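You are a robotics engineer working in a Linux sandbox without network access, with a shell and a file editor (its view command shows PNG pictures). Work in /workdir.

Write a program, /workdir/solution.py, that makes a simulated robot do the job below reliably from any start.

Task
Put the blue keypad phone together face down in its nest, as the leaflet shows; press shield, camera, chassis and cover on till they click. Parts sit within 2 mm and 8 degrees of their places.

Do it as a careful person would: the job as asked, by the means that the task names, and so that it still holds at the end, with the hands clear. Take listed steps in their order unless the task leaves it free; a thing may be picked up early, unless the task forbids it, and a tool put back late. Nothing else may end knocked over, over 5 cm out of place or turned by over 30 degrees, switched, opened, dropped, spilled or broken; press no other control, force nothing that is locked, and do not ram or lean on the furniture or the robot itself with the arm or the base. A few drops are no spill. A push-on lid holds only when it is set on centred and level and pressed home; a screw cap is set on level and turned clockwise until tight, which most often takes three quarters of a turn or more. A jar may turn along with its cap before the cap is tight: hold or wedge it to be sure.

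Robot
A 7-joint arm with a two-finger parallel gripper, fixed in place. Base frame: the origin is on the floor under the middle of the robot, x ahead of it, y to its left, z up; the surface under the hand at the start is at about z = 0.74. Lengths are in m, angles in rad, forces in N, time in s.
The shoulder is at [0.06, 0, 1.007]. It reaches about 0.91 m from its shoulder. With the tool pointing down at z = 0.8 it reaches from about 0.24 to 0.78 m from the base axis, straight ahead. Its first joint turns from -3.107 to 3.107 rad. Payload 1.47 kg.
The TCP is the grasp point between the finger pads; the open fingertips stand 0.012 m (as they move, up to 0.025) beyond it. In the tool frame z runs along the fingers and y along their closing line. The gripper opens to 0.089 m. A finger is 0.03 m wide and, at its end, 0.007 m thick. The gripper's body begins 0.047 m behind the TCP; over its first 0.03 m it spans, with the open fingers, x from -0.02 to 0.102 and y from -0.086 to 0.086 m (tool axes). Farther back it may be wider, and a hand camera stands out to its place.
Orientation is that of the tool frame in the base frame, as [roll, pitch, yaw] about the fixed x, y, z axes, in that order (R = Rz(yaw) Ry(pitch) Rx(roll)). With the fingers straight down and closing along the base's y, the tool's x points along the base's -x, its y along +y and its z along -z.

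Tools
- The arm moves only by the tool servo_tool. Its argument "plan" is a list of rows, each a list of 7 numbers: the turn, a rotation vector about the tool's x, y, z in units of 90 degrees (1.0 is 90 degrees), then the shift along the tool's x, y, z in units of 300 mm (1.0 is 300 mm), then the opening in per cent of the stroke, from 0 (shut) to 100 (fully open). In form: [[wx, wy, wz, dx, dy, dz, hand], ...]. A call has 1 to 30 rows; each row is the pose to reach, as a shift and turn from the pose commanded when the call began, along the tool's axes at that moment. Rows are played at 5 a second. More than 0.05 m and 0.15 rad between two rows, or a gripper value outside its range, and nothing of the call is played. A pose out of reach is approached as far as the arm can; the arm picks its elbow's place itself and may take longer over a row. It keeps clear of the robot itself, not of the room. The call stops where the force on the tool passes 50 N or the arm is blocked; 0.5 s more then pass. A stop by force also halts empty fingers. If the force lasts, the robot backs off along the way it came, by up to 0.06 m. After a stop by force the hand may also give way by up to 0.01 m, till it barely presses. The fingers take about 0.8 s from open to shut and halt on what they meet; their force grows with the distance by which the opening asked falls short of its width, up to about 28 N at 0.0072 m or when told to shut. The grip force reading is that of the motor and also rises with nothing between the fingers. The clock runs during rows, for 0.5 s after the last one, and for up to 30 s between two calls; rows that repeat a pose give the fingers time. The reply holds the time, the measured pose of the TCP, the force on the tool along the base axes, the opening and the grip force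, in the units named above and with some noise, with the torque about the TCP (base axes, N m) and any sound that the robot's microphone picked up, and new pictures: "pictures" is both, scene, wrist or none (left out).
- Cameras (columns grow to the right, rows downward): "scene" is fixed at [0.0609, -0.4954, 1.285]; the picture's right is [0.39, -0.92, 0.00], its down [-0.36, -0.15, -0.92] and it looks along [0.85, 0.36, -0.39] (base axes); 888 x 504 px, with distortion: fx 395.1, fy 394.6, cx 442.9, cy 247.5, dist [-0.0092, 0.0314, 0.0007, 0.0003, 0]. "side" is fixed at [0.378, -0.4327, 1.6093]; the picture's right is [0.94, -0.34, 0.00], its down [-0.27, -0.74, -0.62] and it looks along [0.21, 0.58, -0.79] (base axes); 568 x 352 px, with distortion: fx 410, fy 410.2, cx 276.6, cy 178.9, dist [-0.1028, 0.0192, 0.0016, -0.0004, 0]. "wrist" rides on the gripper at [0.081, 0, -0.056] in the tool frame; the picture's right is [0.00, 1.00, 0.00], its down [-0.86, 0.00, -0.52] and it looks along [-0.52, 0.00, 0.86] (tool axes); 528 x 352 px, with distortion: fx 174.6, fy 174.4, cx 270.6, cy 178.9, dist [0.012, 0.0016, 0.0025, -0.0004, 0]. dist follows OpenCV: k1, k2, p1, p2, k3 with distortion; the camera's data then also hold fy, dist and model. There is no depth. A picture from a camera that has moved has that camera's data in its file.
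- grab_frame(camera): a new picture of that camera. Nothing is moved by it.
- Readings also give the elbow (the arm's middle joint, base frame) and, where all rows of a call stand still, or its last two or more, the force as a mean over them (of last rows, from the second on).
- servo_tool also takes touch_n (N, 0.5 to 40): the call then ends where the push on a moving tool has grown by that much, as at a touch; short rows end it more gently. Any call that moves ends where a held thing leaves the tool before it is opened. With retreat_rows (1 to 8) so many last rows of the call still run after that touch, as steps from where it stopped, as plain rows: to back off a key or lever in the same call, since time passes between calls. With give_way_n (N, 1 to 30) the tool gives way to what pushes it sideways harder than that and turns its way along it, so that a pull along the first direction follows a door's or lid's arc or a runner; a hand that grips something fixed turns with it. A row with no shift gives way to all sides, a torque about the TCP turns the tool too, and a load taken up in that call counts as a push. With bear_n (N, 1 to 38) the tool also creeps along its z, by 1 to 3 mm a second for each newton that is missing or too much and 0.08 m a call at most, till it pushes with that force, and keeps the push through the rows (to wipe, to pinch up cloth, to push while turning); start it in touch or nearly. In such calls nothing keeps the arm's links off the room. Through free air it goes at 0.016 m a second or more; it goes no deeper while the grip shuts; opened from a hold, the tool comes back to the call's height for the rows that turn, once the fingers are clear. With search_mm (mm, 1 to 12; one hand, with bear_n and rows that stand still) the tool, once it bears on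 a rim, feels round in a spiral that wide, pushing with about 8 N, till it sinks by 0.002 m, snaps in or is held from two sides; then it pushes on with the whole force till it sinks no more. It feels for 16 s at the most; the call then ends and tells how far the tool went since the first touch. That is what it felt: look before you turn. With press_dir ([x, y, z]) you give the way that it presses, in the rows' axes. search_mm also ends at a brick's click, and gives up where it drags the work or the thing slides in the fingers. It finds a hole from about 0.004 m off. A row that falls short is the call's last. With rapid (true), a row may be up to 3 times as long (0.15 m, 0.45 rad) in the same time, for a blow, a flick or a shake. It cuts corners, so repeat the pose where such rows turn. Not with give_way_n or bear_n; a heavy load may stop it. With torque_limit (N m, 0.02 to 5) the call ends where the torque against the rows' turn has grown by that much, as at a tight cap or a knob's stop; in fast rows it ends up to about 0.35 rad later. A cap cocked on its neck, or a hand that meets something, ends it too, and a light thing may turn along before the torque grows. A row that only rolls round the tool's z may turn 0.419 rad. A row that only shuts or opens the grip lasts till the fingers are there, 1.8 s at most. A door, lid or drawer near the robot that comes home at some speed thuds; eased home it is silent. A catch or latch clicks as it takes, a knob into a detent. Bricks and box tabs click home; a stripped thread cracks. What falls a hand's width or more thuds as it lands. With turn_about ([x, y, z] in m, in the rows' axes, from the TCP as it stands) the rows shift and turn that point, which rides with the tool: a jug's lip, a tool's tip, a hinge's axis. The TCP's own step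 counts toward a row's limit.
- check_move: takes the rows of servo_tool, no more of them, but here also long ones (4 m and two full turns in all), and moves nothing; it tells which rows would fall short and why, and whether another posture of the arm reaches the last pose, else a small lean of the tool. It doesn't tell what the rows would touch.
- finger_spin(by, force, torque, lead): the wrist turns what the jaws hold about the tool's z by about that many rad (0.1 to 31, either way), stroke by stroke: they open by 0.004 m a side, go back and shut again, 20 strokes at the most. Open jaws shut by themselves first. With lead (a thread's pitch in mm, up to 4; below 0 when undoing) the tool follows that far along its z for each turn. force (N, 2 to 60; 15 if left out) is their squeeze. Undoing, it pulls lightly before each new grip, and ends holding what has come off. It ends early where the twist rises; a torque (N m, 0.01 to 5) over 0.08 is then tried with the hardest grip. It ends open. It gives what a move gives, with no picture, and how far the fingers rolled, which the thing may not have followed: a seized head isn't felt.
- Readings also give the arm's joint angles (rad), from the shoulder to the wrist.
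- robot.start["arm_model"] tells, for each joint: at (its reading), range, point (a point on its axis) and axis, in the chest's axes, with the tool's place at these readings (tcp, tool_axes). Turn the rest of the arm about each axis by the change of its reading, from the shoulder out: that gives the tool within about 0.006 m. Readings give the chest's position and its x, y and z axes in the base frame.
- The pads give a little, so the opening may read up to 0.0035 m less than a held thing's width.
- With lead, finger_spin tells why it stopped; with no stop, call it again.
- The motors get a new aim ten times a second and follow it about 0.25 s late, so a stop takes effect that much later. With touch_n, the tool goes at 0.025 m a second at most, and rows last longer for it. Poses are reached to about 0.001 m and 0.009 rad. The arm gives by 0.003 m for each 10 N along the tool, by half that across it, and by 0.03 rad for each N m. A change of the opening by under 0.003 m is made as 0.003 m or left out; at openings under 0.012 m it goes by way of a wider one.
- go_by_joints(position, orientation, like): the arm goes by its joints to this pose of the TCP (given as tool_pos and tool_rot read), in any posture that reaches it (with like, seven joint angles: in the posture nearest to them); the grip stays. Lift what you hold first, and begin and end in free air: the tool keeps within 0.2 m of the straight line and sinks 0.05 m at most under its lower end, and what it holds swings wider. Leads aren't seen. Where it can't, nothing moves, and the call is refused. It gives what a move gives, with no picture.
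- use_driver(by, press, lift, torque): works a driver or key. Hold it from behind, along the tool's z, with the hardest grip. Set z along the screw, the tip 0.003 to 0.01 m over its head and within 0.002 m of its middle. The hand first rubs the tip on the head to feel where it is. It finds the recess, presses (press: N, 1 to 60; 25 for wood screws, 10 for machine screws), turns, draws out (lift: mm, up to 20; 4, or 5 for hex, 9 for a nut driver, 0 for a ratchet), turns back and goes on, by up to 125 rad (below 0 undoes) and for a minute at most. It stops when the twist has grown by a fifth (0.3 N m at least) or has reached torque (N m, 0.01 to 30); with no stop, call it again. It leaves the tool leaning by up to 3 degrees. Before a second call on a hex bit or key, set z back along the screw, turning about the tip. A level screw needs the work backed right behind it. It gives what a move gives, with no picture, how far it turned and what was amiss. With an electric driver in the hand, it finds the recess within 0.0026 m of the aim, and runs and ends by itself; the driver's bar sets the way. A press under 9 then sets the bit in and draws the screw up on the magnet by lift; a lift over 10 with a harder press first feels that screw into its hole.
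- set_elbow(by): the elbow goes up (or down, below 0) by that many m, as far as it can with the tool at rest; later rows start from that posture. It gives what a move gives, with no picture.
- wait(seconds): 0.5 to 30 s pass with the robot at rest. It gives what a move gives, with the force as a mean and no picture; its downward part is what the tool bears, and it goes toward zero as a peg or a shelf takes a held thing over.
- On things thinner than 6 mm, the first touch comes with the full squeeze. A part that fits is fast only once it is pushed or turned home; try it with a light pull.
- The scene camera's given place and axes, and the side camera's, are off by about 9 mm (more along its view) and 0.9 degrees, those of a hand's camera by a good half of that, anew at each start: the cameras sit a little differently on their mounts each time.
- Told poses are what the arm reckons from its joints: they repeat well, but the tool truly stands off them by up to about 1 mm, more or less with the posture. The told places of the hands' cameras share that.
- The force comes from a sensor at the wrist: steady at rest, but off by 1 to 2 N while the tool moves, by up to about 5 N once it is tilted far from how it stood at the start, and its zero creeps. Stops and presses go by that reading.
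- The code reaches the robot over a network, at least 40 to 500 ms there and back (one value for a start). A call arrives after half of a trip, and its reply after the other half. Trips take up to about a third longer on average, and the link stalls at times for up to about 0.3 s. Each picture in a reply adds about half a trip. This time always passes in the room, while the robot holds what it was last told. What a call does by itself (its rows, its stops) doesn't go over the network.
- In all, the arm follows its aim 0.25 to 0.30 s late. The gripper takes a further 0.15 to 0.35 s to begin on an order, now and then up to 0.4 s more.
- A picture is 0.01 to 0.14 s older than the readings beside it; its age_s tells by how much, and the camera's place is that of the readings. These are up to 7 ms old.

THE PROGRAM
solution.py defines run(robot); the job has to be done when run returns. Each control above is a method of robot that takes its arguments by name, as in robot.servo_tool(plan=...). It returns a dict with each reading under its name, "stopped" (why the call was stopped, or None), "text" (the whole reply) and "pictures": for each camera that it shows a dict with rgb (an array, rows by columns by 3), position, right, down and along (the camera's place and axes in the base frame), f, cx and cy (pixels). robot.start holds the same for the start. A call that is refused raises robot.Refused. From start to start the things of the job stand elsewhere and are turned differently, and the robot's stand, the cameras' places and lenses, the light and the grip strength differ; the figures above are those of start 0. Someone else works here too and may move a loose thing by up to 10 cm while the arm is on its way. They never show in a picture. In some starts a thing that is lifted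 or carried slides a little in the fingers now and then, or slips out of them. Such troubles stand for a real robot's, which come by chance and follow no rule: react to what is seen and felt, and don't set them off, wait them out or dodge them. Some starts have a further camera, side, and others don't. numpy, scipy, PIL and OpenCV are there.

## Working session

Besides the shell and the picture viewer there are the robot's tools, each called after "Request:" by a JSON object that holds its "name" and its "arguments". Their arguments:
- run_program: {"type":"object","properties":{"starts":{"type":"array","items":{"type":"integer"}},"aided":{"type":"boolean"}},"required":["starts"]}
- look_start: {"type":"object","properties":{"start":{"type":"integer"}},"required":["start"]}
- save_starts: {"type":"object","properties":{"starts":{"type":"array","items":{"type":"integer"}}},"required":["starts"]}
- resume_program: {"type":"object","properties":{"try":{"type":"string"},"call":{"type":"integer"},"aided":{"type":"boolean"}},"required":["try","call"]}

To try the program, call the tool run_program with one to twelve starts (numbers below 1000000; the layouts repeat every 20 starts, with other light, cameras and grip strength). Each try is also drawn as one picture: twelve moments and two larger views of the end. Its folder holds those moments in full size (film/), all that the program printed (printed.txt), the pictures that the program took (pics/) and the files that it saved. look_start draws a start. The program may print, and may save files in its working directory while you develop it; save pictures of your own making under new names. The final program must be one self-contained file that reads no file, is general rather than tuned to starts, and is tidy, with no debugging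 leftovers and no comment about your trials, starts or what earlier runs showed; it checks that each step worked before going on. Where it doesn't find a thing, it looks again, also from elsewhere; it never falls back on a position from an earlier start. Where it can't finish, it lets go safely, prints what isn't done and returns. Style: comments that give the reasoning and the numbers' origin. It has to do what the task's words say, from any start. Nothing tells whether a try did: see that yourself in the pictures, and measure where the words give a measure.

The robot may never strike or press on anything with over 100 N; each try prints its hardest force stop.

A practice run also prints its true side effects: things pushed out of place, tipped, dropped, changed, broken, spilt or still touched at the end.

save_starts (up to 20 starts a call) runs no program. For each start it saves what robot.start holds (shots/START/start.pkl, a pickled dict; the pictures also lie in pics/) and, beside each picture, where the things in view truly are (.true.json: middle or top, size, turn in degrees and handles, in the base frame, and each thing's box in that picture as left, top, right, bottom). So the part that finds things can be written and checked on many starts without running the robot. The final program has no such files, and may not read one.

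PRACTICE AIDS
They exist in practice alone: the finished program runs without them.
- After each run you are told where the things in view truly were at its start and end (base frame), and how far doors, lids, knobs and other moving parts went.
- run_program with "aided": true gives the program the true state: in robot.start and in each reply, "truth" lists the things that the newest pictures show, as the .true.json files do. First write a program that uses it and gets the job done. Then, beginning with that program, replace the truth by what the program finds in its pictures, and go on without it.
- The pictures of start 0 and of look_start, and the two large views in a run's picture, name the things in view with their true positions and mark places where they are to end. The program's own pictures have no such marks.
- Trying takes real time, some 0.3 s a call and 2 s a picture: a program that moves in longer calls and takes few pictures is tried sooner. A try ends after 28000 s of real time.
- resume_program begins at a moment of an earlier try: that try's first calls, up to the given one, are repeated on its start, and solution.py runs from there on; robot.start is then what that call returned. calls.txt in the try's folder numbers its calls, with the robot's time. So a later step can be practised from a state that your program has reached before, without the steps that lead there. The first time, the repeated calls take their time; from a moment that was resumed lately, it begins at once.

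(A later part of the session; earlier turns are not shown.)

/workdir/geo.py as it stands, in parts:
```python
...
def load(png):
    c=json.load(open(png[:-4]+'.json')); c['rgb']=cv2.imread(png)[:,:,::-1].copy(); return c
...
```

```bash
cd /workdir && cat z_dev.py; cat runs/008_start14/printed.txt | head -220; ls runs/008_start14
```

```text
import pickle
PROBE=True
np.set_printoptions(linewidth=250,suppress=True,precision=2,legacy='1.25')
def fmt(a):
    if isinstance(a,np.ndarray) and a.shape==(4,4):
        return '[%.2f %.2f %.2f %.2f°]'%(*a[:3,3],np.degrees(yaw_of(a)))
    if isinstance(a,(float,np.floating)): return '%.2f'%a
    if isinstance(a,tuple): return '('+' '.join(map(fmt,a))+')'
    return str(a)
NC=[0]
def log(*a): print('#%d'%NC[0],*map(fmt,a))
def sounds(r):
    return [l for l in r['text'].split('\n') if not l.split(':')[0] in ('time','tool_pos','tool_rot','contact_force','moment','opening','grip_force','joint angles','elbow','chest position','chest axes')]
def show(tag,views,things):
    ims=[]
    for v in views:
        uv=v.project(things[0][1],corners_of(things[0][0]));h,w=v.clear.shape
        u0,v0=np.clip(uv.min(0)-22,0,(w,h)).astype(int);u1,v1=np.clip(uv.max(0)+22,0,(w,h)).astype(int)
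        if min(u1-u0,v1-v0)<8: continue
        fine,_=draw(v,things,(u0,v0,u1,v1))
        im=cv2.resize(v.rgb[v0:v1,u0:u1],None,fx=FINE,fy=FINE,interpolation=cv2.INTER_CUBIC)
        im=(255*np.clip(im/255*1.2,0,1)**0.65).astype(np.uint8)[:,:,::-1].copy()
        e=(fine!=np.roll(fine,1,0))|(fine!=np.roll(fine,1,1));im[e]=im[e]//2+np.array((127,0,127),np.uint8)
        c=cv2.resize(v.clear[v0:v1,u0:u1],None,fx=FINE,fy=FINE,interpolation=cv2.INTER_NEAREST);im[(c!=np.roll(c,1,0))|(c!=np.roll(c,1,1))]=(0,255,255)
        ims.append(im)
    for k,im in enumerate(ims): cv2.imwrite('ov_%03d_%s%d.jpg'%(NC[0],tag.replace(' ','-'),k),im,[1,92])
_read=Arm.read
def read(self,reply):
    _read(self,reply)
    if reply['stopped'] and 'force' not in str(reply['stopped']): log('STOP',reply['stopped'])
Arm.read=read
VIEWS=[]
_look=Arm.look
def look(self,*a,**k):
    v=_look(self,*a,**k)
    VIEWS.append(dict(call=NC[0],pic=LAST[0],tool=v.tool,X=self.mount_error,opening=self.opening,args=(a,k),mount=self.mount))
    return v
Arm.look=look
LAST=[None]
class Spy:
    def __init__(s,r): s._r=r; s.start=r.start; s.Refused=r.Refused
    def __getattr__(s,n):
        f=getattr(s._r,n)
        def g(**k):
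            NC[0]+=1; o=f(**k)
            if n=='grab_frame': LAST[0]=o['pictures'][k['camera']]
            return o
        return g
_run=run
def run(robot):
    try: _run(Spy(robot))
    finally: pickle.dump(VIEWS,open('views.pkl','wb'))
#3 nest? 0.40 (0.68 1.00 [639.88 -12.70 753.00 -90.10°])
#5 cal 0.78 1.00 [637.26 -6.99 760.97 -90.03°]
#7 cal 0.67 0.91 [641.98 -3.72 761.50 -89.88°]
#9 cal 0.72 0.99 [636.67 -5.09 761.25 -89.99°]
#11 cal 0.76 1.00 [636.59 -6.55 761.01 -90.15°]
#13 cal 0.72 1.00 [640.46 -6.58 761.59 -89.93°]
#16 floor 755.37 [0.2, -0.4, 0.5]
#17 X [-1.67 -1.81  5.74] [ 0.35 -0.41 -0.12] nest [639.28 -3.93 755.37 -90.04°]
#17   res [ 0.02  0.41  0.47 -0.03  0.36 -0.03]
#17   res [ 0.05 -0.03 -0.2  -0.12 -0.16 -0.05]
#17   res [-0.11  0.13  0.08 -0.31  0.12  0.05]
#17   res [ 0.15  0.48  0.23 -0.14  0.03  0.03]
#17   res [-0.03 -0.51 -0.04  0.05 -0.02 -0.  ]
#25 cands shell [(0.65, array([521., 154.])), (0.51, array([524., 154.])), (0.41, array([625., 140.])), (0.37, array([645.,  85.])), (0.36, array([469., 168.]))]
#25 grip shell 0 0 0
#27 grip shell 0 0 0
#29 located shell 0.62 0.52 [520.56 150.21 755.36 -99.63°] 0.58 [520.42 150.27 754.83 -99.67°]
#33   probe top - seen top -5.46
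#37 landed True [-0.11 -0.1  -0.22  0.04]
#38 gripped 53.40 18.30 [0.0, -0.4, 0.4] [-0.01 -0.19  0.08  0.04]
#39   in grip 0.67 [ 0.6  -0.29 -0.   -0.    0.    0.27]
#42   carried 0.65 [ 0.17 -0.35 -0.16  0.15  0.29 -0.08] 53.40 18.50
#51   hover False [ 0.12 -0.09 -0.49  0.17]
#52   touch True [0.32 0.11 1.81 0.17] [-0.3, -0.4, 0.5]
#54   released [0.41 0.19 1.91 0.17] [0.1, -0.4, 0.2] ['mean force: [-0.04, -0.36, 0.17]', "joints allow a turn about the tool's z of: [3.665, -3.665]"]
#58   result 0.60 [-0.24  0.25  0.93  0.04  0.38 -0.17]
#58 cands menu pad [(0.66, array([ 522., -150.])), (0.44, array([ 523., -150.])), (0.36, array([ 632., -284.])), (0.33, array([ 633., -284.])), (0.32, array([ 682., -176.]))]
#58 grip menu pad 0 0 0
#60 grip menu pad 0 0 0
#62 located menu pad 0.61 0.67 [522.97 -149.74 755.37 -73.78°] 0.67 [522.98 -149.74 754.77 -73.80°]
#66   probe top - seen top -0.70
#69 landed True [-0.1  -0.29 -0.54 -0.09]
#70 gripped 37.80 0.10 [0.0, -0.6, 0.4] [-0.06 -0.27 -0.44 -0.09]
#71   in grip -0.20 [ 0.01 -1.04  0.   -0.   -0.   -7.64]
#74   carried -0.01 [ 0.38  2.38 -0.02 -0.01  0.02  1.78] 37.80 0.10
#74   carrier 0.61 [ 0.03  0.07  0.   -0.    0.    0.03]
#77   hover True [-0.16  0.16  0.08  0.07]
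#78   touch True [-0.06  0.06  3.98  0.07] [-0.4, -0.6, 1.0]
#80   released [-0.06  0.06  3.98 -0.12] [-0.2, -0.5, 0.3] ['mean force: [-0.23, -0.53, 0.31]', "joints allow a turn about the tool's z of: [3.665, -3.665]"]
#84   result 0.63 [ 0.19 -1.86 -3.33  4.1   0.08  0.8 ]
#88   pat: top above floor 0.90 seen 1.61
#89 cands number pad [(0.81, array([ 686., -174.])), (0.51, array([ 680., -152.])), (0.49, array([ 668., -181.])), (0.38, array([ 510., -154.])), (0.35, array([647., 131.]))]
#89 grip number pad 0 0 0
#91 grip number pad 0 0 0
#93 located number pad 0.80 0.93 [686.89 -175.13 755.38 -73.76°] 0.94 [686.85 -175.14 755.76 -73.77°]
#97   probe top - seen top -1.59
#100 landed True [ 0.   -0.36 -0.03 -0.31]
#101 gripped 41.00 5.60 [-0.2, -0.6, 0.5] [ 0.1  -0.46  0.27 -0.31]
#102   in grip 0.88 [ 0.02 -0.72  0.   -0.   -0.   -1.5 ]
#105   carried 0.90 [-0.25 -0.31  0.38 -0.17 -1.76 -0.75] 40.20 3.20
#105   carrier 0.53 [-0.24 -0.59  0.   -0.    0.    0.12]
#114   hover False [-0.08  0.15  0.3  -0.08]
#115   touch True [ 0.42  0.25  3.2  -0.08] [-0.2, -0.4, 0.7]
#117   released [-0.37  0.45  3.2  -0.08] [-0.3, -0.4, 0.4] ['mean force: [-0.28, -0.37, 0.59]', "joints allow a turn about the tool's z of: [3.665, -3.665]"]
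#121   result 0.95 [ 0.05  0.24  0.19  0.74 -0.11 -0.11]
#125   pat: top above floor 3.60 seen 5.13
#126 cands earpiece [(0.67, array([ 591., -128.])), (0.41, array([590., 244.])), (0.41, array([ 588., -117.])), (0.4, array([598., 330.])), (0.4, array([ 710., -235.]))]
#126 grip earpiece 0 0 0
#128 grip earpiece 0 0 0
#130 located earpiece 0.71 0.90 [592.43 -126.45 755.37 -73.65°] 0.88 [592.43 -126.45 754.57 -73.69°]
#134   probe top - seen top -1.01
#138 landed True [ 0.13 -0.4   0.25  0.17]
#139 gripped 12.90 0.20 [0.3, 0.0, 2.0] [-0.02 -0.68  1.25  0.17]
#140   in grip 0.71 [ 0.71  0.18  0.   -0.   -0.   -0.57]
#143   carried 0.37 [-1.45 -0.2   0.    0.02  0.05  5.41] 12.90 0.10
#143   carrier 0.78 [-0.05  0.44 -0.    0.    0.   -0.16]
#150   hover True [ 0.22  0.03 -0.47  0.06]
#151   touch False [ 0.52  0.03 -0.97  0.06] [0.3, -0.1, 1.5]
#153   released [ 0.67 -0.7  -0.97  0.05] [-0.4, -1.2, 3.3] ['mean force: [-0.36, -0.8, 3.04]', "joints allow a turn about the tool's z of: [3.491, -3.491]"]
#157   result 0.57 [-0.62 -0.49 -1.45 -7.98  2.48  1.64]
#161   pat: top above floor 2.80 seen 3.68
#162 cands screen [(0.84, array([ 665., -103.])), (0.29, array([667., 316.])), (0.28, array([ 665., -111.])), (0.28, array([ 577., -286.])), (0.27, array([ 579., -299.]))]
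#162 grip screen 0 0 0
#164 grip screen 0 0 0
#166 located screen 0.85 0.88 [665.56 -103.19 755.37 -73.77°] 0.84 [665.60 -103.17 755.18 -73.75°]
#170   probe top - seen top -1.31
#174 landed True [ 0.49  0.4   0.04 -0.23]
#175 gripped 37.80 0.00 [-0.2, -0.3, 0.9] [-0.71  0.   -0.26 -0.03]
#176   in grip 0.24 [ 3.02 -0.89  0.   -0.    0.   10.43]
#179   carried 0.36 [0.7  0.29 0.02 0.06 0.   0.14] 37.80 0.00
#179   carrier 0.80 [-0.32  0.26 -0.    0.    0.   -0.44]
#180   hover True [-0.16 -0.16 -0.14  0.01]
#181   touch True [0.09 0.34 3.06 0.01] [-0.5, -0.2, 1.5]
#183   released [0.09 0.33 3.06 0.01] [-0.2, -0.2, 0.8] ['mean force: [-0.21, -0.27, 0.75]', "joints allow a turn about the tool's z of: [3.491, -3.491]"]
#187   result 0.04 [ 0.93  0.59 -0.14 -2.1  -0.09  1.28]
#191   pat: top above floor 1.10 seen 4.99
#192 cands board [(0.78, array([549., 321.])), (0.36, array([554., 321.])), (0.34, array([622.,  78.])), (0.32, array([498., 244.])), (0.31, array([612.,  78.]))]
#192 grip board 0 0 0
#194 grip board 0 0 0
#196 located board 0.68 0.68 [551.43 324.02 755.37 -100.19°] 0.66 [551.38 324.04 755.45 -100.07°]
#200   probe top - seen top 0.62
#204 landed True [-0.44 -0.1  -0.48 -0.11]
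#205 gripped 44.50 0.00 [-0.3, 0.0, 0.9] [-0.62  0.84 -0.08 -0.01]
#206   in grip -0.04 [ 1.5   0.22 -0.    0.   -0.    2.66]
#209   carried 0.02 [ 0.48 -1.04  0.01  0.03  0.   -1.35] 44.50 0.00
#209   carrier 0.69 [-0.01  0.28  0.    0.    0.   -0.68]
#215   hover True [-0.09 -0.04 -0.39 -0.26]
#216   touch True [-0.06 -0.04  2.51 -0.14] [0.2, -0.2, 0.9]
#218   released [ 0.04 -0.03  2.51 -0.26] [0.1, -0.4, 0.8] ['mean force: [0.01, -0.28, 0.85]', "joints allow a turn about the tool's z of: [3.665, -3.665]"]
#222   result 0.22 [ 0.56  0.48  1.13 -0.53  0.37  0.84]
#226   pat: top above floor 3.70 seen 7.36
#227 cands camera [(0.8, array([ 606., -178.])), (0.68, array([ 608., -178.])), (0.58, array([521., 231.])), (0.57, array([524., 249.])), (0.55, array([ 606., -178.]))]
#227 grip camera 0 0 0
#229 grip camera 0 0 0
#231 located camera 0.83 0.91 [607.14 -177.18 755.37 -73.97°] 0.88 [607.18 -177.20 754.50 -73.84°]
#235   probe top - seen top -1.03
#238 landed True [-0.13  0.09 -0.15  0.2 ]
#239 gripped 9.00 18.50 [0.2, -0.3, 0.9] [-0.03 -0.01  0.05  0.2 ]
#240   in grip 0.72 [ 0.11 -0.84 -0.    0.   -0.   -1.17]
#243   carried 0.75 [-1.27 -1.   -0.08  0.27  0.01  0.67] 9.00 18.70
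#243   carrier 0.16 [-0.14 -0.6  -0.    0.    0.    0.38]
#252   hover False [ 0.33 -0.17 -0.19 -0.03]
#253   touch False [ 0.08 -0.27 -2.19 -0.03] [-0.1, -0.2, 0.8]
#255   released [ 0.13 -0.27 -1.99 -0.03] [-0.2, -0.4, 0.9] ['mean force: [-0.1, -0.31, 0.84]', "joints allow a turn about the tool's z of: [3.491, -3.491]"]
#259   result 0.07 [ 0.02 -1.47  2.34 -0.7   1.99 -9.5 ]
#263   pat: top above floor 8.40 seen 14.69
#264   press 8 6.80 [-1.6, -0.4, 7.3] ['mean force: [-1.04, -0.27, 5.33]', "joints allow a turn about the tool's z of: [1.745, -5.236]"]
#265   press 14 6.80 [-3.4, -0.4, 13.0] ['mean force: [-3.41, -0.34, 11.78]', "joints allow a turn about the tool's z of: [1.745, -5.236]"]
#266   press 20 6.80 [-5.0, 0.5, 19.5] ['mean force: [-5.46, -0.05, 17.88]', "joints allow a turn about the tool's z of: [1.745, -5.236]"]
#267   press 26 6.10 [-6.7, 0.3, 25.1] ['mean force: [-6.42, 0.45, 23.48]', "joints allow a turn about the tool's z of: [1.745, -5.236]"]
#268   press 32 6.10 [-9.0, 0.3, 31.0] ['mean force: [-8.4, 0.3, 29.55]', "joints allow a turn about the tool's z of: [1.745, -5.236]"]
#269   press 38 5.70 [-11.4, 0.3, 38.1] ['mean force: [-10.44, 0.23, 35.94]', "joints allow a turn about the tool's z of: [1.745, -5.236]"]
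#271   pat: top above floor 7.00
#272 cands shield [(0.49, array([ 707., -249.])), (0.43, array([690., 137.])), (0.42, array([ 492., -137.])), (0.42, array([ 744., -267.])), (0.41, array([683., 103.]))]
#272 grip shield 0 0 0
#274 grip shield 0 0 0
#276 located shield 0.50 0.79 [708.01 -249.18 755.37 -73.89°] 0.73 [708.02 -249.19 755.11 -73.87°]
#280   probe top - seen top -0.54
#284 landed True [ 0.32  0.02 -0.14  0.22]
#285 gripped 29.30 18.60 [-0.3, -0.1, 0.8] [ 0.31  0.04 -0.04  0.22]
#286   in grip -0.08 [-0.03 -2.01  0.   -0.    0.    1.69]
#289   carried 0.12 [-0.02 -0.05 -0.04  0.28 -0.   -0.45] 29.30 18.30
#289   carrier 0.15 [ 0.25 -0.27 -0.    0.   -0.    0.07]
#295   hover True [-0.11  0.05  0.31 -0.09]
#296   touch False [-0.11 -0.05 -2.19 -0.09] [0.1, -0.5, 1.0]
#298   released [-0.01 -0.15 -1.89 -0.12] [0.1, -0.6, 1.0] ['mean force: [0.13, -0.45, 0.98]', "joints allow a turn about the tool's z of: [3.491, -3.491]"]
#302   result 0.34 [  0.38  -0.24  -0.22 -17.58   0.89  -0.42]
#306   pat: top above floor 4.00 seen 10.14
#307   press 8 3.80 [-1.8, -0.7, 7.2] ['mean force: [-1.62, -0.62, 5.87]', "joints allow a turn about the tool's z of: [1.92, -5.061]"]
#308   press 14 3.70 [-5.7, -0.7, 13.8] ['mean force: [-4.98, -0.59, 12.55]', "joints allow a turn about the tool's z of: [1.92, -5.061]"]
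#309   press 20 3.60 [-8.1, -0.4, 19.7] ['mean force: [-7.63, -0.45, 18.42]', "joints allow a turn about the tool's z of: [1.92, -5.061]"]
#310   press 26 3.40 [-10.8, -0.5, 25.8] ['mean force: [-10.2, -0.51, 24.25]', "joints allow a turn about the tool's z of: [1.92, -5.061]"]
#311   press 32 3.30 [-13.4, -0.7, 31.9] ['mean force: [-12.76, -0.66, 30.39]', "joints allow a turn about the tool's z of: [1.92, -5.061]"]
#312   press 38 3.40 [-16.1, -0.6, 37.6] ['mean force: [-15.42, -0.59, 36.15]', "joints allow a turn about the tool's z of: [1.92, -5.061]"]
#314   pat: top above floor 3.90
#315 cands motor [(0.82, array([ 635., -278.])), (0.65, array([ 636., -278.])), (0.51, array([ 679., -100.])), (0.45, array([ 543., -219.])), (0.44, array([576., 311.]))]
#315 grip motor 0 0 0
#317 grip motor 0 0 0
#319 located motor 0.91 0.82 [635.87 -278.16 755.37 -90.04°] 0.72 [635.87 -278.16 754.77 -90.04°]
#323   probe top - seen top -1.00
#329 landed True [ 0.49 -0.16  0.33 -0.12]
#330 gripped 5.50 0.10 [0.5, -0.3, 2.4] [ 0.69 -0.21  1.23 -0.12]
#331   in grip 0.25 [-0.16  0.08 -0.   -0.   -0.   -4.66]
#334   carried -0.21 [-0.02  0.72 -0.   -0.   -0.    0.05] 5.90 0.00
#334   carrier -0.01 [ 0.11 -0.15  0.   -0.    0.   -0.13]
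#336   hover True [ 0.14  0.04 -0.27  0.  ]
#337   touch False [ 0.04  0.04 -1.87  0.  ] [0.0, -0.5, 0.8]
#339   released [ 0.04  0.04 -1.77  0.  ] [0.0, -0.5, 0.9] ['mean force: [0.01, -0.47, 0.93]', "joints allow a turn about the tool's z of: [1.92, -5.061]"]
#343   result 0.32 [ -0.54  -1.09  -1.06  -4.62   8.84 -10.18]
#349   pat: top above floor 5.90 seen 10.30
#350 cands torch [(0.81, array([ 621., -228.])), (0.75, array([ 621., -228.])), (0.59, array([ 621., -228.])), (0.53, array([ 621., -228.])), (0.47, array([ 525., -144.]))]
#350 grip torch 0 0 0
#353 grip torch 0 0 0
#355 located torch 0.78 0.94 [621.91 -228.42 755.37 -73.84°] 0.71 [621.90 -228.42 754.74 -73.99°]
#359   probe top - seen top -0.97
#364 landed True [-0.15 -0.18 -0.24 -0.26]
#365 gripped 3.90 0.10 [0.0, -0.6, 0.5] [-0.13  0.17 -0.04 -0.26]
#366   in grip -0.35 [ 1.69  0.16 -0.    0.    0.    1.14]
#369   carried -0.26 [ 0.21  0.42  0.   -0.   -0.    0.26] 3.90 0.00
#369   carrier 0.03 [-1.03 -0.4   0.   -0.   -0.    0.11]
#378   hover False [ 0.22 -0.36 -0.16 -0.04]
#379   touch False [ 0.02 -0.26 -1.46 -0.04] [0.2, -0.6, 0.9]
#381   released [ 0.03 -0.26 -1.36 -0.04] [0.1, -0.7, 0.8] ['mean force: [0.15, -0.75, 0.88]', "joints allow a turn about the tool's z of: [5.061, -1.92]"]
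#385   result 0.32 [  1.01  -0.98  -2.38  -6.05 -16.1   -4.41]
#390   pat: top above floor 7.50 seen 9.98
#391 cands SIM [(0.62, array([ 564., -291.])), (0.28, array([ 567., -299.])), (0.26, array([ 566., -289.])), (0.24, array([566., 131.])), (0.23, array([453., 164.]))]
#391 grip SIM 0 0 0
#393 grip SIM 0 0 0
#395 located SIM 0.81 0.77 [564.04 -291.24 755.37 -73.59°] 0.77 [564.07 -291.20 754.58 -73.77°]
#399   probe top - seen top -0.71
#403 landed True [-0.36  0.18 -0.3  -0.11]
#404 gripped 25.00 17.80 [-0.2, -0.6, 1.2] [-0.36  0.18 -0.2  -0.11]
#405   in grip 0.58 [-0.55 -0.66  0.   -0.    0.    1.69]
#408   carried 0.46 [-0.45 -0.96  0.07 -0.32  0.07  0.58] 25.00 17.50
#408   carrier 0.06 [ 1.21 -0.39 -0.    0.   -0.   -0.78]
#417   hover False [ 0.25 -0.33 -0.31  0.01]
#418   touch False [ 0.25 -0.13 -1.91  0.01] [0.2, -0.6, 1.1]
#420   released [ 0.25 -0.13 -1.81  0.01] [0.1, -0.5, 1.2] ['mean force: [0.08, -0.52, 1.1]', "joints allow a turn about the tool's z of: [3.665, -3.665]"]
#424   result 0.09 [ 0.06  0.08 -0.67 -0.35 -2.28  0.34]
#428   pat: top above floor 4.20 seen 7.69
#429 cands speaker [(0.8, array([ 543., -222.])), (0.53, array([ 544., -221.])), (0.4, array([583., 220.])), (0.39, array([542., 324.])), (0.38, array([ 637., -282.]))]
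#429 grip speaker 0 0 0
#431 grip speaker 0 0 0
#433 located speaker 0.81 0.90 [543.98 -221.64 755.37 -73.59°] 0.91 [543.97 -221.65 755.91 -73.78°]
#437   probe top - seen top -1.44
#440 landed True [-0.23  0.42  0.11 -0.  ]
#441 gripped 19.10 0.20 [0.5, -1.1, 1.8] [-0.13  0.32  0.51 -0.  ]
#442   in grip 0.71 [ 0.76 -0.77 -0.    0.    0.    9.03]
#445   carried 0.02 [ 0.6  -1.36  0.01 -0.01  0.01  0.03] 18.70 0.00
#445   carrier 0.12 [ 0.05  1.33 -0.    0.    0.    0.25]
#450   hover True [ 0.17 -0.03  0.19  0.02]
#451   touch False [ 0.22 -0.12 -2.71  0.02] [0.0, -0.6, 1.1]
#453   released [ 0.37 -0.13 -2.41  0.02] [0.1, -0.7, 1.1] ['mean force: [0.06, -0.67, 1.17]', "joints allow a turn about the tool's z of: [3.665, -3.665]"]
#457   result 0.15 [-0.3  -0.34 -1.27 -8.44 -2.6   2.2 ]
#461   pat: top above floor 4.10 seen 10.09
#462 cands chassis [(0.87, array([535., 237.])), (0.68, array([536., 238.])), (0.41, array([555., 315.])), (0.39, array([526., 154.])), (0.39, array([628., 143.]))]
#462 grip chassis 0 0 0
#464 grip chassis 0 0 0
#466 located chassis 0.55 -0.19 [533.88 239.77 755.37 -100.12°] -0.19 [533.78 239.73 755.89 -100.32°]
#470   probe top - seen top -4.42
#475 landed True [-0.12 -0.45  0.02  0.  ]
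#476 STOP stopped in row 4: the held thing left the tool; the commanded pose is now the measured one
#476 gripped 49.90 0.10 [-0.1, -0.7, 0.5] [ 1.93  1.04  5.52 -0.1 ]
#477   in grip -0.23 [ 1.58  1.25  0.    0.   -0.    0.25]
#480   carried 0.08 [ 0.22  0.75  0.02  0.05 -0.    1.32] 51.10 0.10
#483   hover True [-0.11 -0.03 -0.18  0.15]
#484   touch False [-0.21  0.07 -2.28  0.15] [0.1, -0.6, 0.8]
#486   released [-0.11  0.07 -2.08  0.15] [0.1, -0.5, 0.8] ['mean force: [0.12, -0.59, 0.77]', "joints allow a turn about the tool's z of: [3.665, -3.665]"]
#490   result 0.16 [-0.13  1.3  -1.24 -0.19 -3.63  0.76]
#494   pat: top above floor 4.80 seen 11.29
calls.txt
film
film.png
ov_029_shell_a0.jpg
ov_029_shell_a1.jpg
ov_042_shell_b0.jpg
ov_042_shell_c0.jpg
ov_053_shell_e0.jpg
ov_058_shell_f0.jpg
ov_058_shell_f1.jpg
ov_062_menu-pad_a0.jpg
ov_062_menu-pad_a1.jpg
ov_074_menu-pad_b0.jpg
ov_074_menu-pad_c0.jpg
ov_074_menu-pad_d0.jpg
ov_079_menu-pad_e0.jpg
ov_084_menu-pad_f0.jpg
ov_084_menu-pad_f1.jpg
ov_093_number-pad_a0.jpg
ov_093_number-pad_a1.jpg
ov_105_number-pad_b0.jpg
ov_105_number-pad_c0.jpg
ov_105_number-pad_d0.jpg
ov_116_number-pad_e0.jpg
ov_121_number-pad_f0.jpg
ov_121_number-pad_f1.jpg
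ov_130_earpiece_a0.jpg
ov_130_earpiece_a1.jpg
ov_143_earpiece_b0.jpg
ov_143_earpiece_c0.jpg
ov_143_earpiece_d0.jpg
ov_152_earpiece_e0.jpg
ov_157_earpiece_f0.jpg
ov_157_earpiece_f1.jpg
ov_166_screen_a0.jpg
ov_166_screen_a1.jpg
ov_179_screen_b0.jpg
ov_179_screen_c0.jpg
ov_179_screen_d0.jpg
ov_182_screen_e0.jpg
ov_187_screen_f0.jpg
ov_187_screen_f1.jpg
ov_196_board_a0.jpg
ov_196_board_a1.jpg
ov_209_board_b0.jpg
ov_209_board_c0.jpg
ov_209_board_d0.jpg
ov_217_board_e0.jpg
ov_222_board_f0.jpg
ov_222_board_f1.jpg
ov_231_camera_a0.jpg
ov_231_camera_a1.jpg
ov_243_camera_b0.jpg
ov_243_camera_c0.jpg
ov_243_camera_d0.jpg
ov_254_camera_e0.jpg
ov_259_camera_f0.jpg
ov_259_camera_f1.jpg
ov_276_shield_a0.jpg
ov_276_shield_a1.jpg
ov_289_shield_b0.jpg
ov_289_shield_c0.jpg
ov_289_shield_d0.jpg
ov_297_shield_e0.jpg
ov_302_shield_f0.jpg
ov_302_shield_f1.jpg
ov_319_motor_a0.jpg
ov_319_motor_a1.jpg
ov_334_motor_b0.jpg
ov_334_motor_c0.jpg
ov_334_motor_d0.jpg
ov_338_motor_e0.jpg
ov_343_motor_f0.jpg
ov_343_motor_f1.jpg
ov_355_torch_a0.jpg
ov_355_torch_a1.jpg
ov_369_torch_b0.jpg
ov_369_torch_c0.jpg
ov_369_torch_d0.jpg
ov_380_torch_e0.jpg
ov_385_torch_f0.jpg
ov_385_torch_f1.jpg
ov_395_SIM_a0.jpg
ov_395_SIM_a1.jpg
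ov_408_SIM_b0.jpg
ov_408_SIM_c0.jpg
ov_408_SIM_d0.jpg
ov_419_SIM_e0.jpg
ov_424_SIM_f0.jpg
ov_424_SIM_f1.jpg
ov_433_speaker_a0.jpg
ov_433_speaker_a1.jpg
ov_445_speaker_b0.jpg
ov_445_speaker_c0.jpg
ov_445_speaker_d0.jpg
ov_452_speaker_e0.jpg
ov_457_speaker_f0.jpg
ov_457_speaker_f1.jpg
ov_466_chassis_a0.jpg
ov_466_chassis_a1.jpg
ov_480_chassis_b0.jpg
ov_480_chassis_c0.jpg
ov_485_chassis_e0.jpg
ov_490_chassis_f0.jpg
ov_490_chassis_f1.jpg
ov_507_battery_a0.jpg
ov_507_battery_a1.jpg
ov_519_battery_b0.jpg
ov_519_battery_c0.jpg
ov_519_battery_d0.jpg
ov_525_battery_e0.jpg
ov_530_battery_f0.jpg
ov_530_battery_f1.jpg
ov_539_cover_a0.jpg
ov_539_cover_a1.jpg
ov_551_cover_b0.jpg
ov_551_cover_c0.jpg
ov_551_cover_d0.jpg
ov_562_cover_e0.jpg
ov_567_cover_f0.jpg
ov_567_cover_f1.jpg
pics
printed.txt
solution.py
views.pkl
```

```bash
cd /workdir && ls shots/14 shots/14/pics; python - <<'E'
import json
d=json.load(open('shots/14/pics/000_scene.true.json'))
print(type(d)); 
for t in (d if isinstance(d,list) else d.get('things',d)): print(t)
E
cat survey2.py | head -30; tail -40 runs/008_start14/printed.txt
```

```text
shots/14:
pics
start.pkl

shots/14/pics:
000_scene.json
000_scene.png
000_scene.true.json
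000_side.json
000_side.png
000_side.true.json
000_wrist.json
000_wrist.png
000_wrist.true.json
<class 'dict'>
{'name': 'blue front shell', 'centre': [0.52, 0.151, 0.756], 'size': [0.054, 0.12, 0.006], 'yaw': -100.0, 'tilt': 0, 'foot_top_z': [0.753, 0.759], 'box': [500, 239, 552, 254]}
{'name': 'white number pad', 'centre': [0.686, -0.174, 0.755], 'size': [0.042, 0.039, 0.004], 'yaw': -74.0, 'tilt': 0, 'foot_top_z': [0.753, 0.757], 'box': [666, 309, 698, 328]}
{'name': 'green menu pad', 'centre': [0.523, -0.149, 0.755], 'size': [0.042, 0.015, 0.004], 'yaw': -74.0, 'tilt': 0, 'foot_top_z': [0.753, 0.757], 'box': [589, 317, 613, 333]}
{'name': 'long green board', 'centre': [0.551, 0.324, 0.754], 'size': [0.048, 0.114, 0.003], 'yaw': -100.0, 'tilt': 0, 'foot_top_z': [0.753, 0.756], 'box': [487, 211, 529, 220]}
{'name': 'small screen module', 'centre': [0.665, -0.102, 0.754], 'size': [0.041, 0.041, 0.003], 'yaw': -74.0, 'tilt': 0, 'foot_top_z': [0.753, 0.756], 'box': [631, 290, 662, 307]}
{'name': 'black earpiece', 'centre': [0.592, -0.126, 0.754], 'size': [0.016, 0.007, 0.003], 'yaw': -74.0, 'tilt': 0, 'foot_top_z': [0.753, 0.756], 'box': [619, 309, 628, 314]}
{'name': 'white torch module', 'centre': [0.622, -0.228, 0.755], 'size': [0.01, 0.008, 0.005], 'yaw': -74.0, 'tilt': 0, 'foot_top_z': [0.753, 0.758], 'box': [671, 340, 679, 346]}
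{'name': 'coin motor', 'centre': [0.636, -0.277, 0.755], 'size': [0.01, 0.01, 0.004], 'yaw': -74.0, 'tilt': 0, 'foot_top_z': [0.753, 0.757], 'box': [701, 359, 708, 365]}
{'name': 'ringer speaker', 'centre': [0.544, -0.221, 0.755], 'size': [0.022, 0.015, 0.004], 'yaw': -74.0, 'tilt': 0, 'foot_top_z': [0.753, 0.757], 'box': [627, 344, 645, 356]}
{'name': 'yellow sim card', 'centre': [0.564, -0.29, 0.753], 'size': [0.025, 0.015, 0.001], 'yaw': -74.0, 'tilt': 0, 'foot_top_z': [0.753, 0.754], 'box': [665, 371, 685, 384]}
{'name': 'small grey battery', 'centre': [0.652, 0.136, 0.756], 'size': [0.034, 0.05, 0.005], 'yaw': -100.0, 'tilt': 0, 'foot_top_z': [0.753, 0.758], 'box': [564, 238, 590, 248]}
{'name': 'steel board shield', 'centre': [0.708, -0.248, 0.755], 'size': [0.03, 0.016, 0.003], 'yaw': -74.0, 'tilt': 0, 'foot_top_z': [0.753, 0.756], 'box': [712, 335, 735, 350]}
{'name': 'square camera', 'centre': [0.607, -0.177, 0.755], 'size': [0.009, 0.009, 0.005], 'yaw': -74.0, 'tilt': 0, 'foot_top_z': [0.753, 0.758], 'box': [645, 323, 652, 329]}
{'name': 'rear chassis', 'centre': [0.535, 0.238, 0.757], 'size': [0.054, 0.12, 0.008], 'yaw': -100.0, 'tilt': 0, 'foot_top_z': [0.753, 0.761], 'box': [493, 222, 541, 236]}
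{'name': 'blue battery cover', 'centre': [0.675, 0.264, 0.756], 'size': [0.054, 0.12, 0.006], 'yaw': -10.0, 'tilt': 0, 'foot_top_z': [0.753, 0.759], 'box': [542, 208, 575, 230]}
{'name': 'housing rest', 'centre': [0.59, 0.228, 0.746], 'size': [0.26, 0.25, 0.013], 'yaw': -100.0, 'tilt': 0, 'foot_top_z': [0.74, 0.753], 'box': [480, 209, 602, 262]}
import json,glob,pickle,numpy as np
def R(a): a=np.radians(a);return np.array([[np.cos(a),-np.sin(a)],[np.sin(a),np.cos(a)]])
def truth(s):
    T={}
    for f in glob.glob(f'shots/{s}/pics/*.true.json'):
        for t in json.load(open(f))['things']: T[t['name']]=t
    return T
if __name__=='__main__':
  for s in range(20):
    T=truth(s)
    a=T['white number pad'];b=T['rear chassis']
    o=np.array(a['centre'][:2]);o2=np.array(b['centre'][:2])
    f=lambda n,o,y:(np.round((R(-y)@(np.array(T[n]['centre'][:2])-o))*1000).astype(int).tolist(),round(T[n]['yaw']-y)) if n in T else None
    print(s,o,a['yaw'],o2,b['yaw'],'maxr %.3f'%max(np.hypot(*t['centre'][:2]) for t in T.values()))
    if s in(1,2,9,12,15,19):
      print('   ',[(n.split()[-1],f(n,o,a['yaw'])) for n in ['module rest','black earpiece','coin motor','green menu pad','ringer speaker','small screen module','square camera','steel board shield','white torch module','yellow sim card']])
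      print('   ',[(n.split()[-1],f(n,o2,b['yaw'])) for n in ['housing rest','blue front shell','long green board','blue battery cover','small grey battery']])
#500   press 38 3.30 [-14.9, -0.3, 37.9] ['mean force: [-14.9, -0.08, 36.38]', "joints allow a turn about the tool's z of: [1.92, -5.061]"]
#502   pat: top above floor 4.00
#503 cands battery [(0.68, array([653., 134.])), (0.43, array([ 692., -179.])), (0.41, array([448., 162.])), (0.4, array([652., 136.])), (0.4, array([481., 327.]))]
#503 grip battery 0 0 0
#505 grip battery 0 0 0
#507 located battery 0.76 0.72 [653.03 134.96 755.37 -100.19°] 0.71 [652.96 134.99 755.58 -100.19°]
#511   probe top - seen top -1.01
#514 landed True [-0.11 -0.16 -0.07 -0.21]
#515 STOP stopped in row 3: the held thing left the tool; the commanded pose is now the measured one
#515 gripped 25.70 0.50 [-0.1, -1.8, 3.0] [-0.32 -1.43  0.53 -0.16]
#516   in grip 0.04 [-1.7  -2.28 -0.    0.    0.   -2.5 ]
#519   carried -0.06 [ 0.1  -1.38  0.02  0.11 -0.    0.85] 30.40 0.10
#519   carrier 0.28 [-0.47 -0.12  0.   -0.    0.    0.28]
#523   hover True [0.08 0.24 0.21 0.  ]
#524   touch True [-0.32  0.44  0.71  0.  ] [0.1, -0.5, 1.0]
#526   released [-0.32  0.54  0.81  0.  ] [0.3, -0.9, 0.5] ['mean force: [0.32, -1.04, 0.45]', "joints allow a turn about the tool's z of: [3.665, -3.665]"]
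#530   result 0.00 [-0.  0.  0.  0. -0.  0.]
#534   pat: top above floor 0.60 seen 5.40
#535 cands cover [(0.83, array([677., 264.])), (0.33, array([668., 226.])), (0.32, array([683., 301.])), (0.28, array([ 763., -207.])), (0.28, array([ 737., -118.]))]
#535 grip cover 0 0 0.00
#537 grip cover 0 0 0.00
#539 located cover 0.53 0.20 [676.03 263.53 755.37 -10.24°] 0.49 [675.81 262.79 754.58 -10.15°]
#543   probe top - seen top -0.51
#546 landed True [ 0.05 -0.12 -0.07 -0.09]
#547 gripped 53.80 18.10 [0.1, -1.0, 0.6] [ 0.05 -0.13  0.13 -0.09]
#548   in grip 0.65 [ 0.3  -0.02  0.    0.    0.   -0.12]
#551   carried 0.62 [ 0.28  0.14  0.19  0.12 -0.04 -0.03] 53.80 17.90
#551   carrier 0.44 [ 0.14 -6.03  0.   -0.    0.   -2.35]
#560   hover False [-0.16  0.41 -0.06 -0.17]
#561   touch True [-0.3   0.51  6.74 -0.17] [-0.2, -0.5, 1.7]
#563   released [-0.2   0.4   6.74 -0.29] [-0.1, -0.6, 0.7] ['mean force: [-0.19, -0.59, 0.82]', "joints allow a turn about the tool's z of: [3.491, -3.665]"]
#567   result -0.03 [-0.94 -1.47  0.18 -2.07  1.4  -1.61]
#571   pat: top above floor 10.50 seen 8.38
#572   press 8 9.70 [-1.7, -1.1, 6.9] ['mean force: [-1.31, -0.91, 5.44]', "joints allow a turn about the tool's z of: [1.92, -5.236]"]
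#573   press 14 9.50 [-4.6, -1.0, 13.8] ['mean force: [-4.33, -0.92, 12.33]', "joints allow a turn about the tool's z of: [1.92, -5.236]"]
#574   press 20 9.40 [-7.1, -1.0, 20.2] ['mean force: [-6.66, -1.03, 18.63]', "joints allow a turn about the tool's z of: [1.92, -5.236]"]
#575   press 26 9.30 [-8.8, -0.1, 26.2] ['mean force: [-8.88, -0.23, 24.48]', "joints allow a turn about the tool's z of: [1.92, -5.236]"]
#576   press 32 9.30 [-12.1, -0.1, 32.9] ['mean force: [-11.33, -0.06, 30.96]', "joints allow a turn about the tool's z of: [1.92, -5.236]"]
#577   press 38 9.30 [-12.8, -0.2, 37.2] ['mean force: [-12.81, -0.17, 36.18]', "joints allow a turn about the tool's z of: [1.92, -5.236]"]
#579   pat: top above floor 9.90
```

```bash
cd /workdir && cat mont.py; python - <<'E'
import cv2,numpy as np
a=[cv2.imread('runs/008_start14/'+f) for f in ['ov_466_chassis_a0.jpg','ov_466_chassis_a1.jpg','ov_539_cover_a0.jpg']]
print([i.shape for i in a])
H=max(i.shape[0] for i in a)
cv2.imwrite('/tmp/m.png',np.hstack([cv2.copyMakeBorder(i,0,H-i.shape[0],0,4,0) for i in a]))
E
```

```text
import cv2,numpy as np,sys
def mont(files,cols,out,w=None):
    ims=[cv2.imread(f) if isinstance(f,str) else f for f in files]
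    ims=[i for i in ims if i is not None]
    if w: ims=[cv2.resize(i,(w,int(i.shape[0]*w/i.shape[1])),interpolation=cv2.INTER_AREA if w<i.shape[1] else cv2.INTER_CUBIC) for i in ims]
    H=max(i.shape[0] for i in ims);W=max(i.shape[1] for i in ims)
    rows=(len(ims)+cols-1)//cols
    M=np.zeros((rows*H,cols*W,3),np.uint8)
    for k,i in enumerate(ims):
        M[(k//cols)*H:(k//cols)*H+i.shape[0],(k%cols)*W:(k%cols)*W+i.shape[1]]=i
    cv2.imwrite(out,M)
if __name__=='__main__':
    mont(sys.argv[4:],int(sys.argv[2]),sys.argv[1],int(sys.argv[3]) or None)
[(816, 784, 3), (748, 584, 3), (800, 784, 3)]
```

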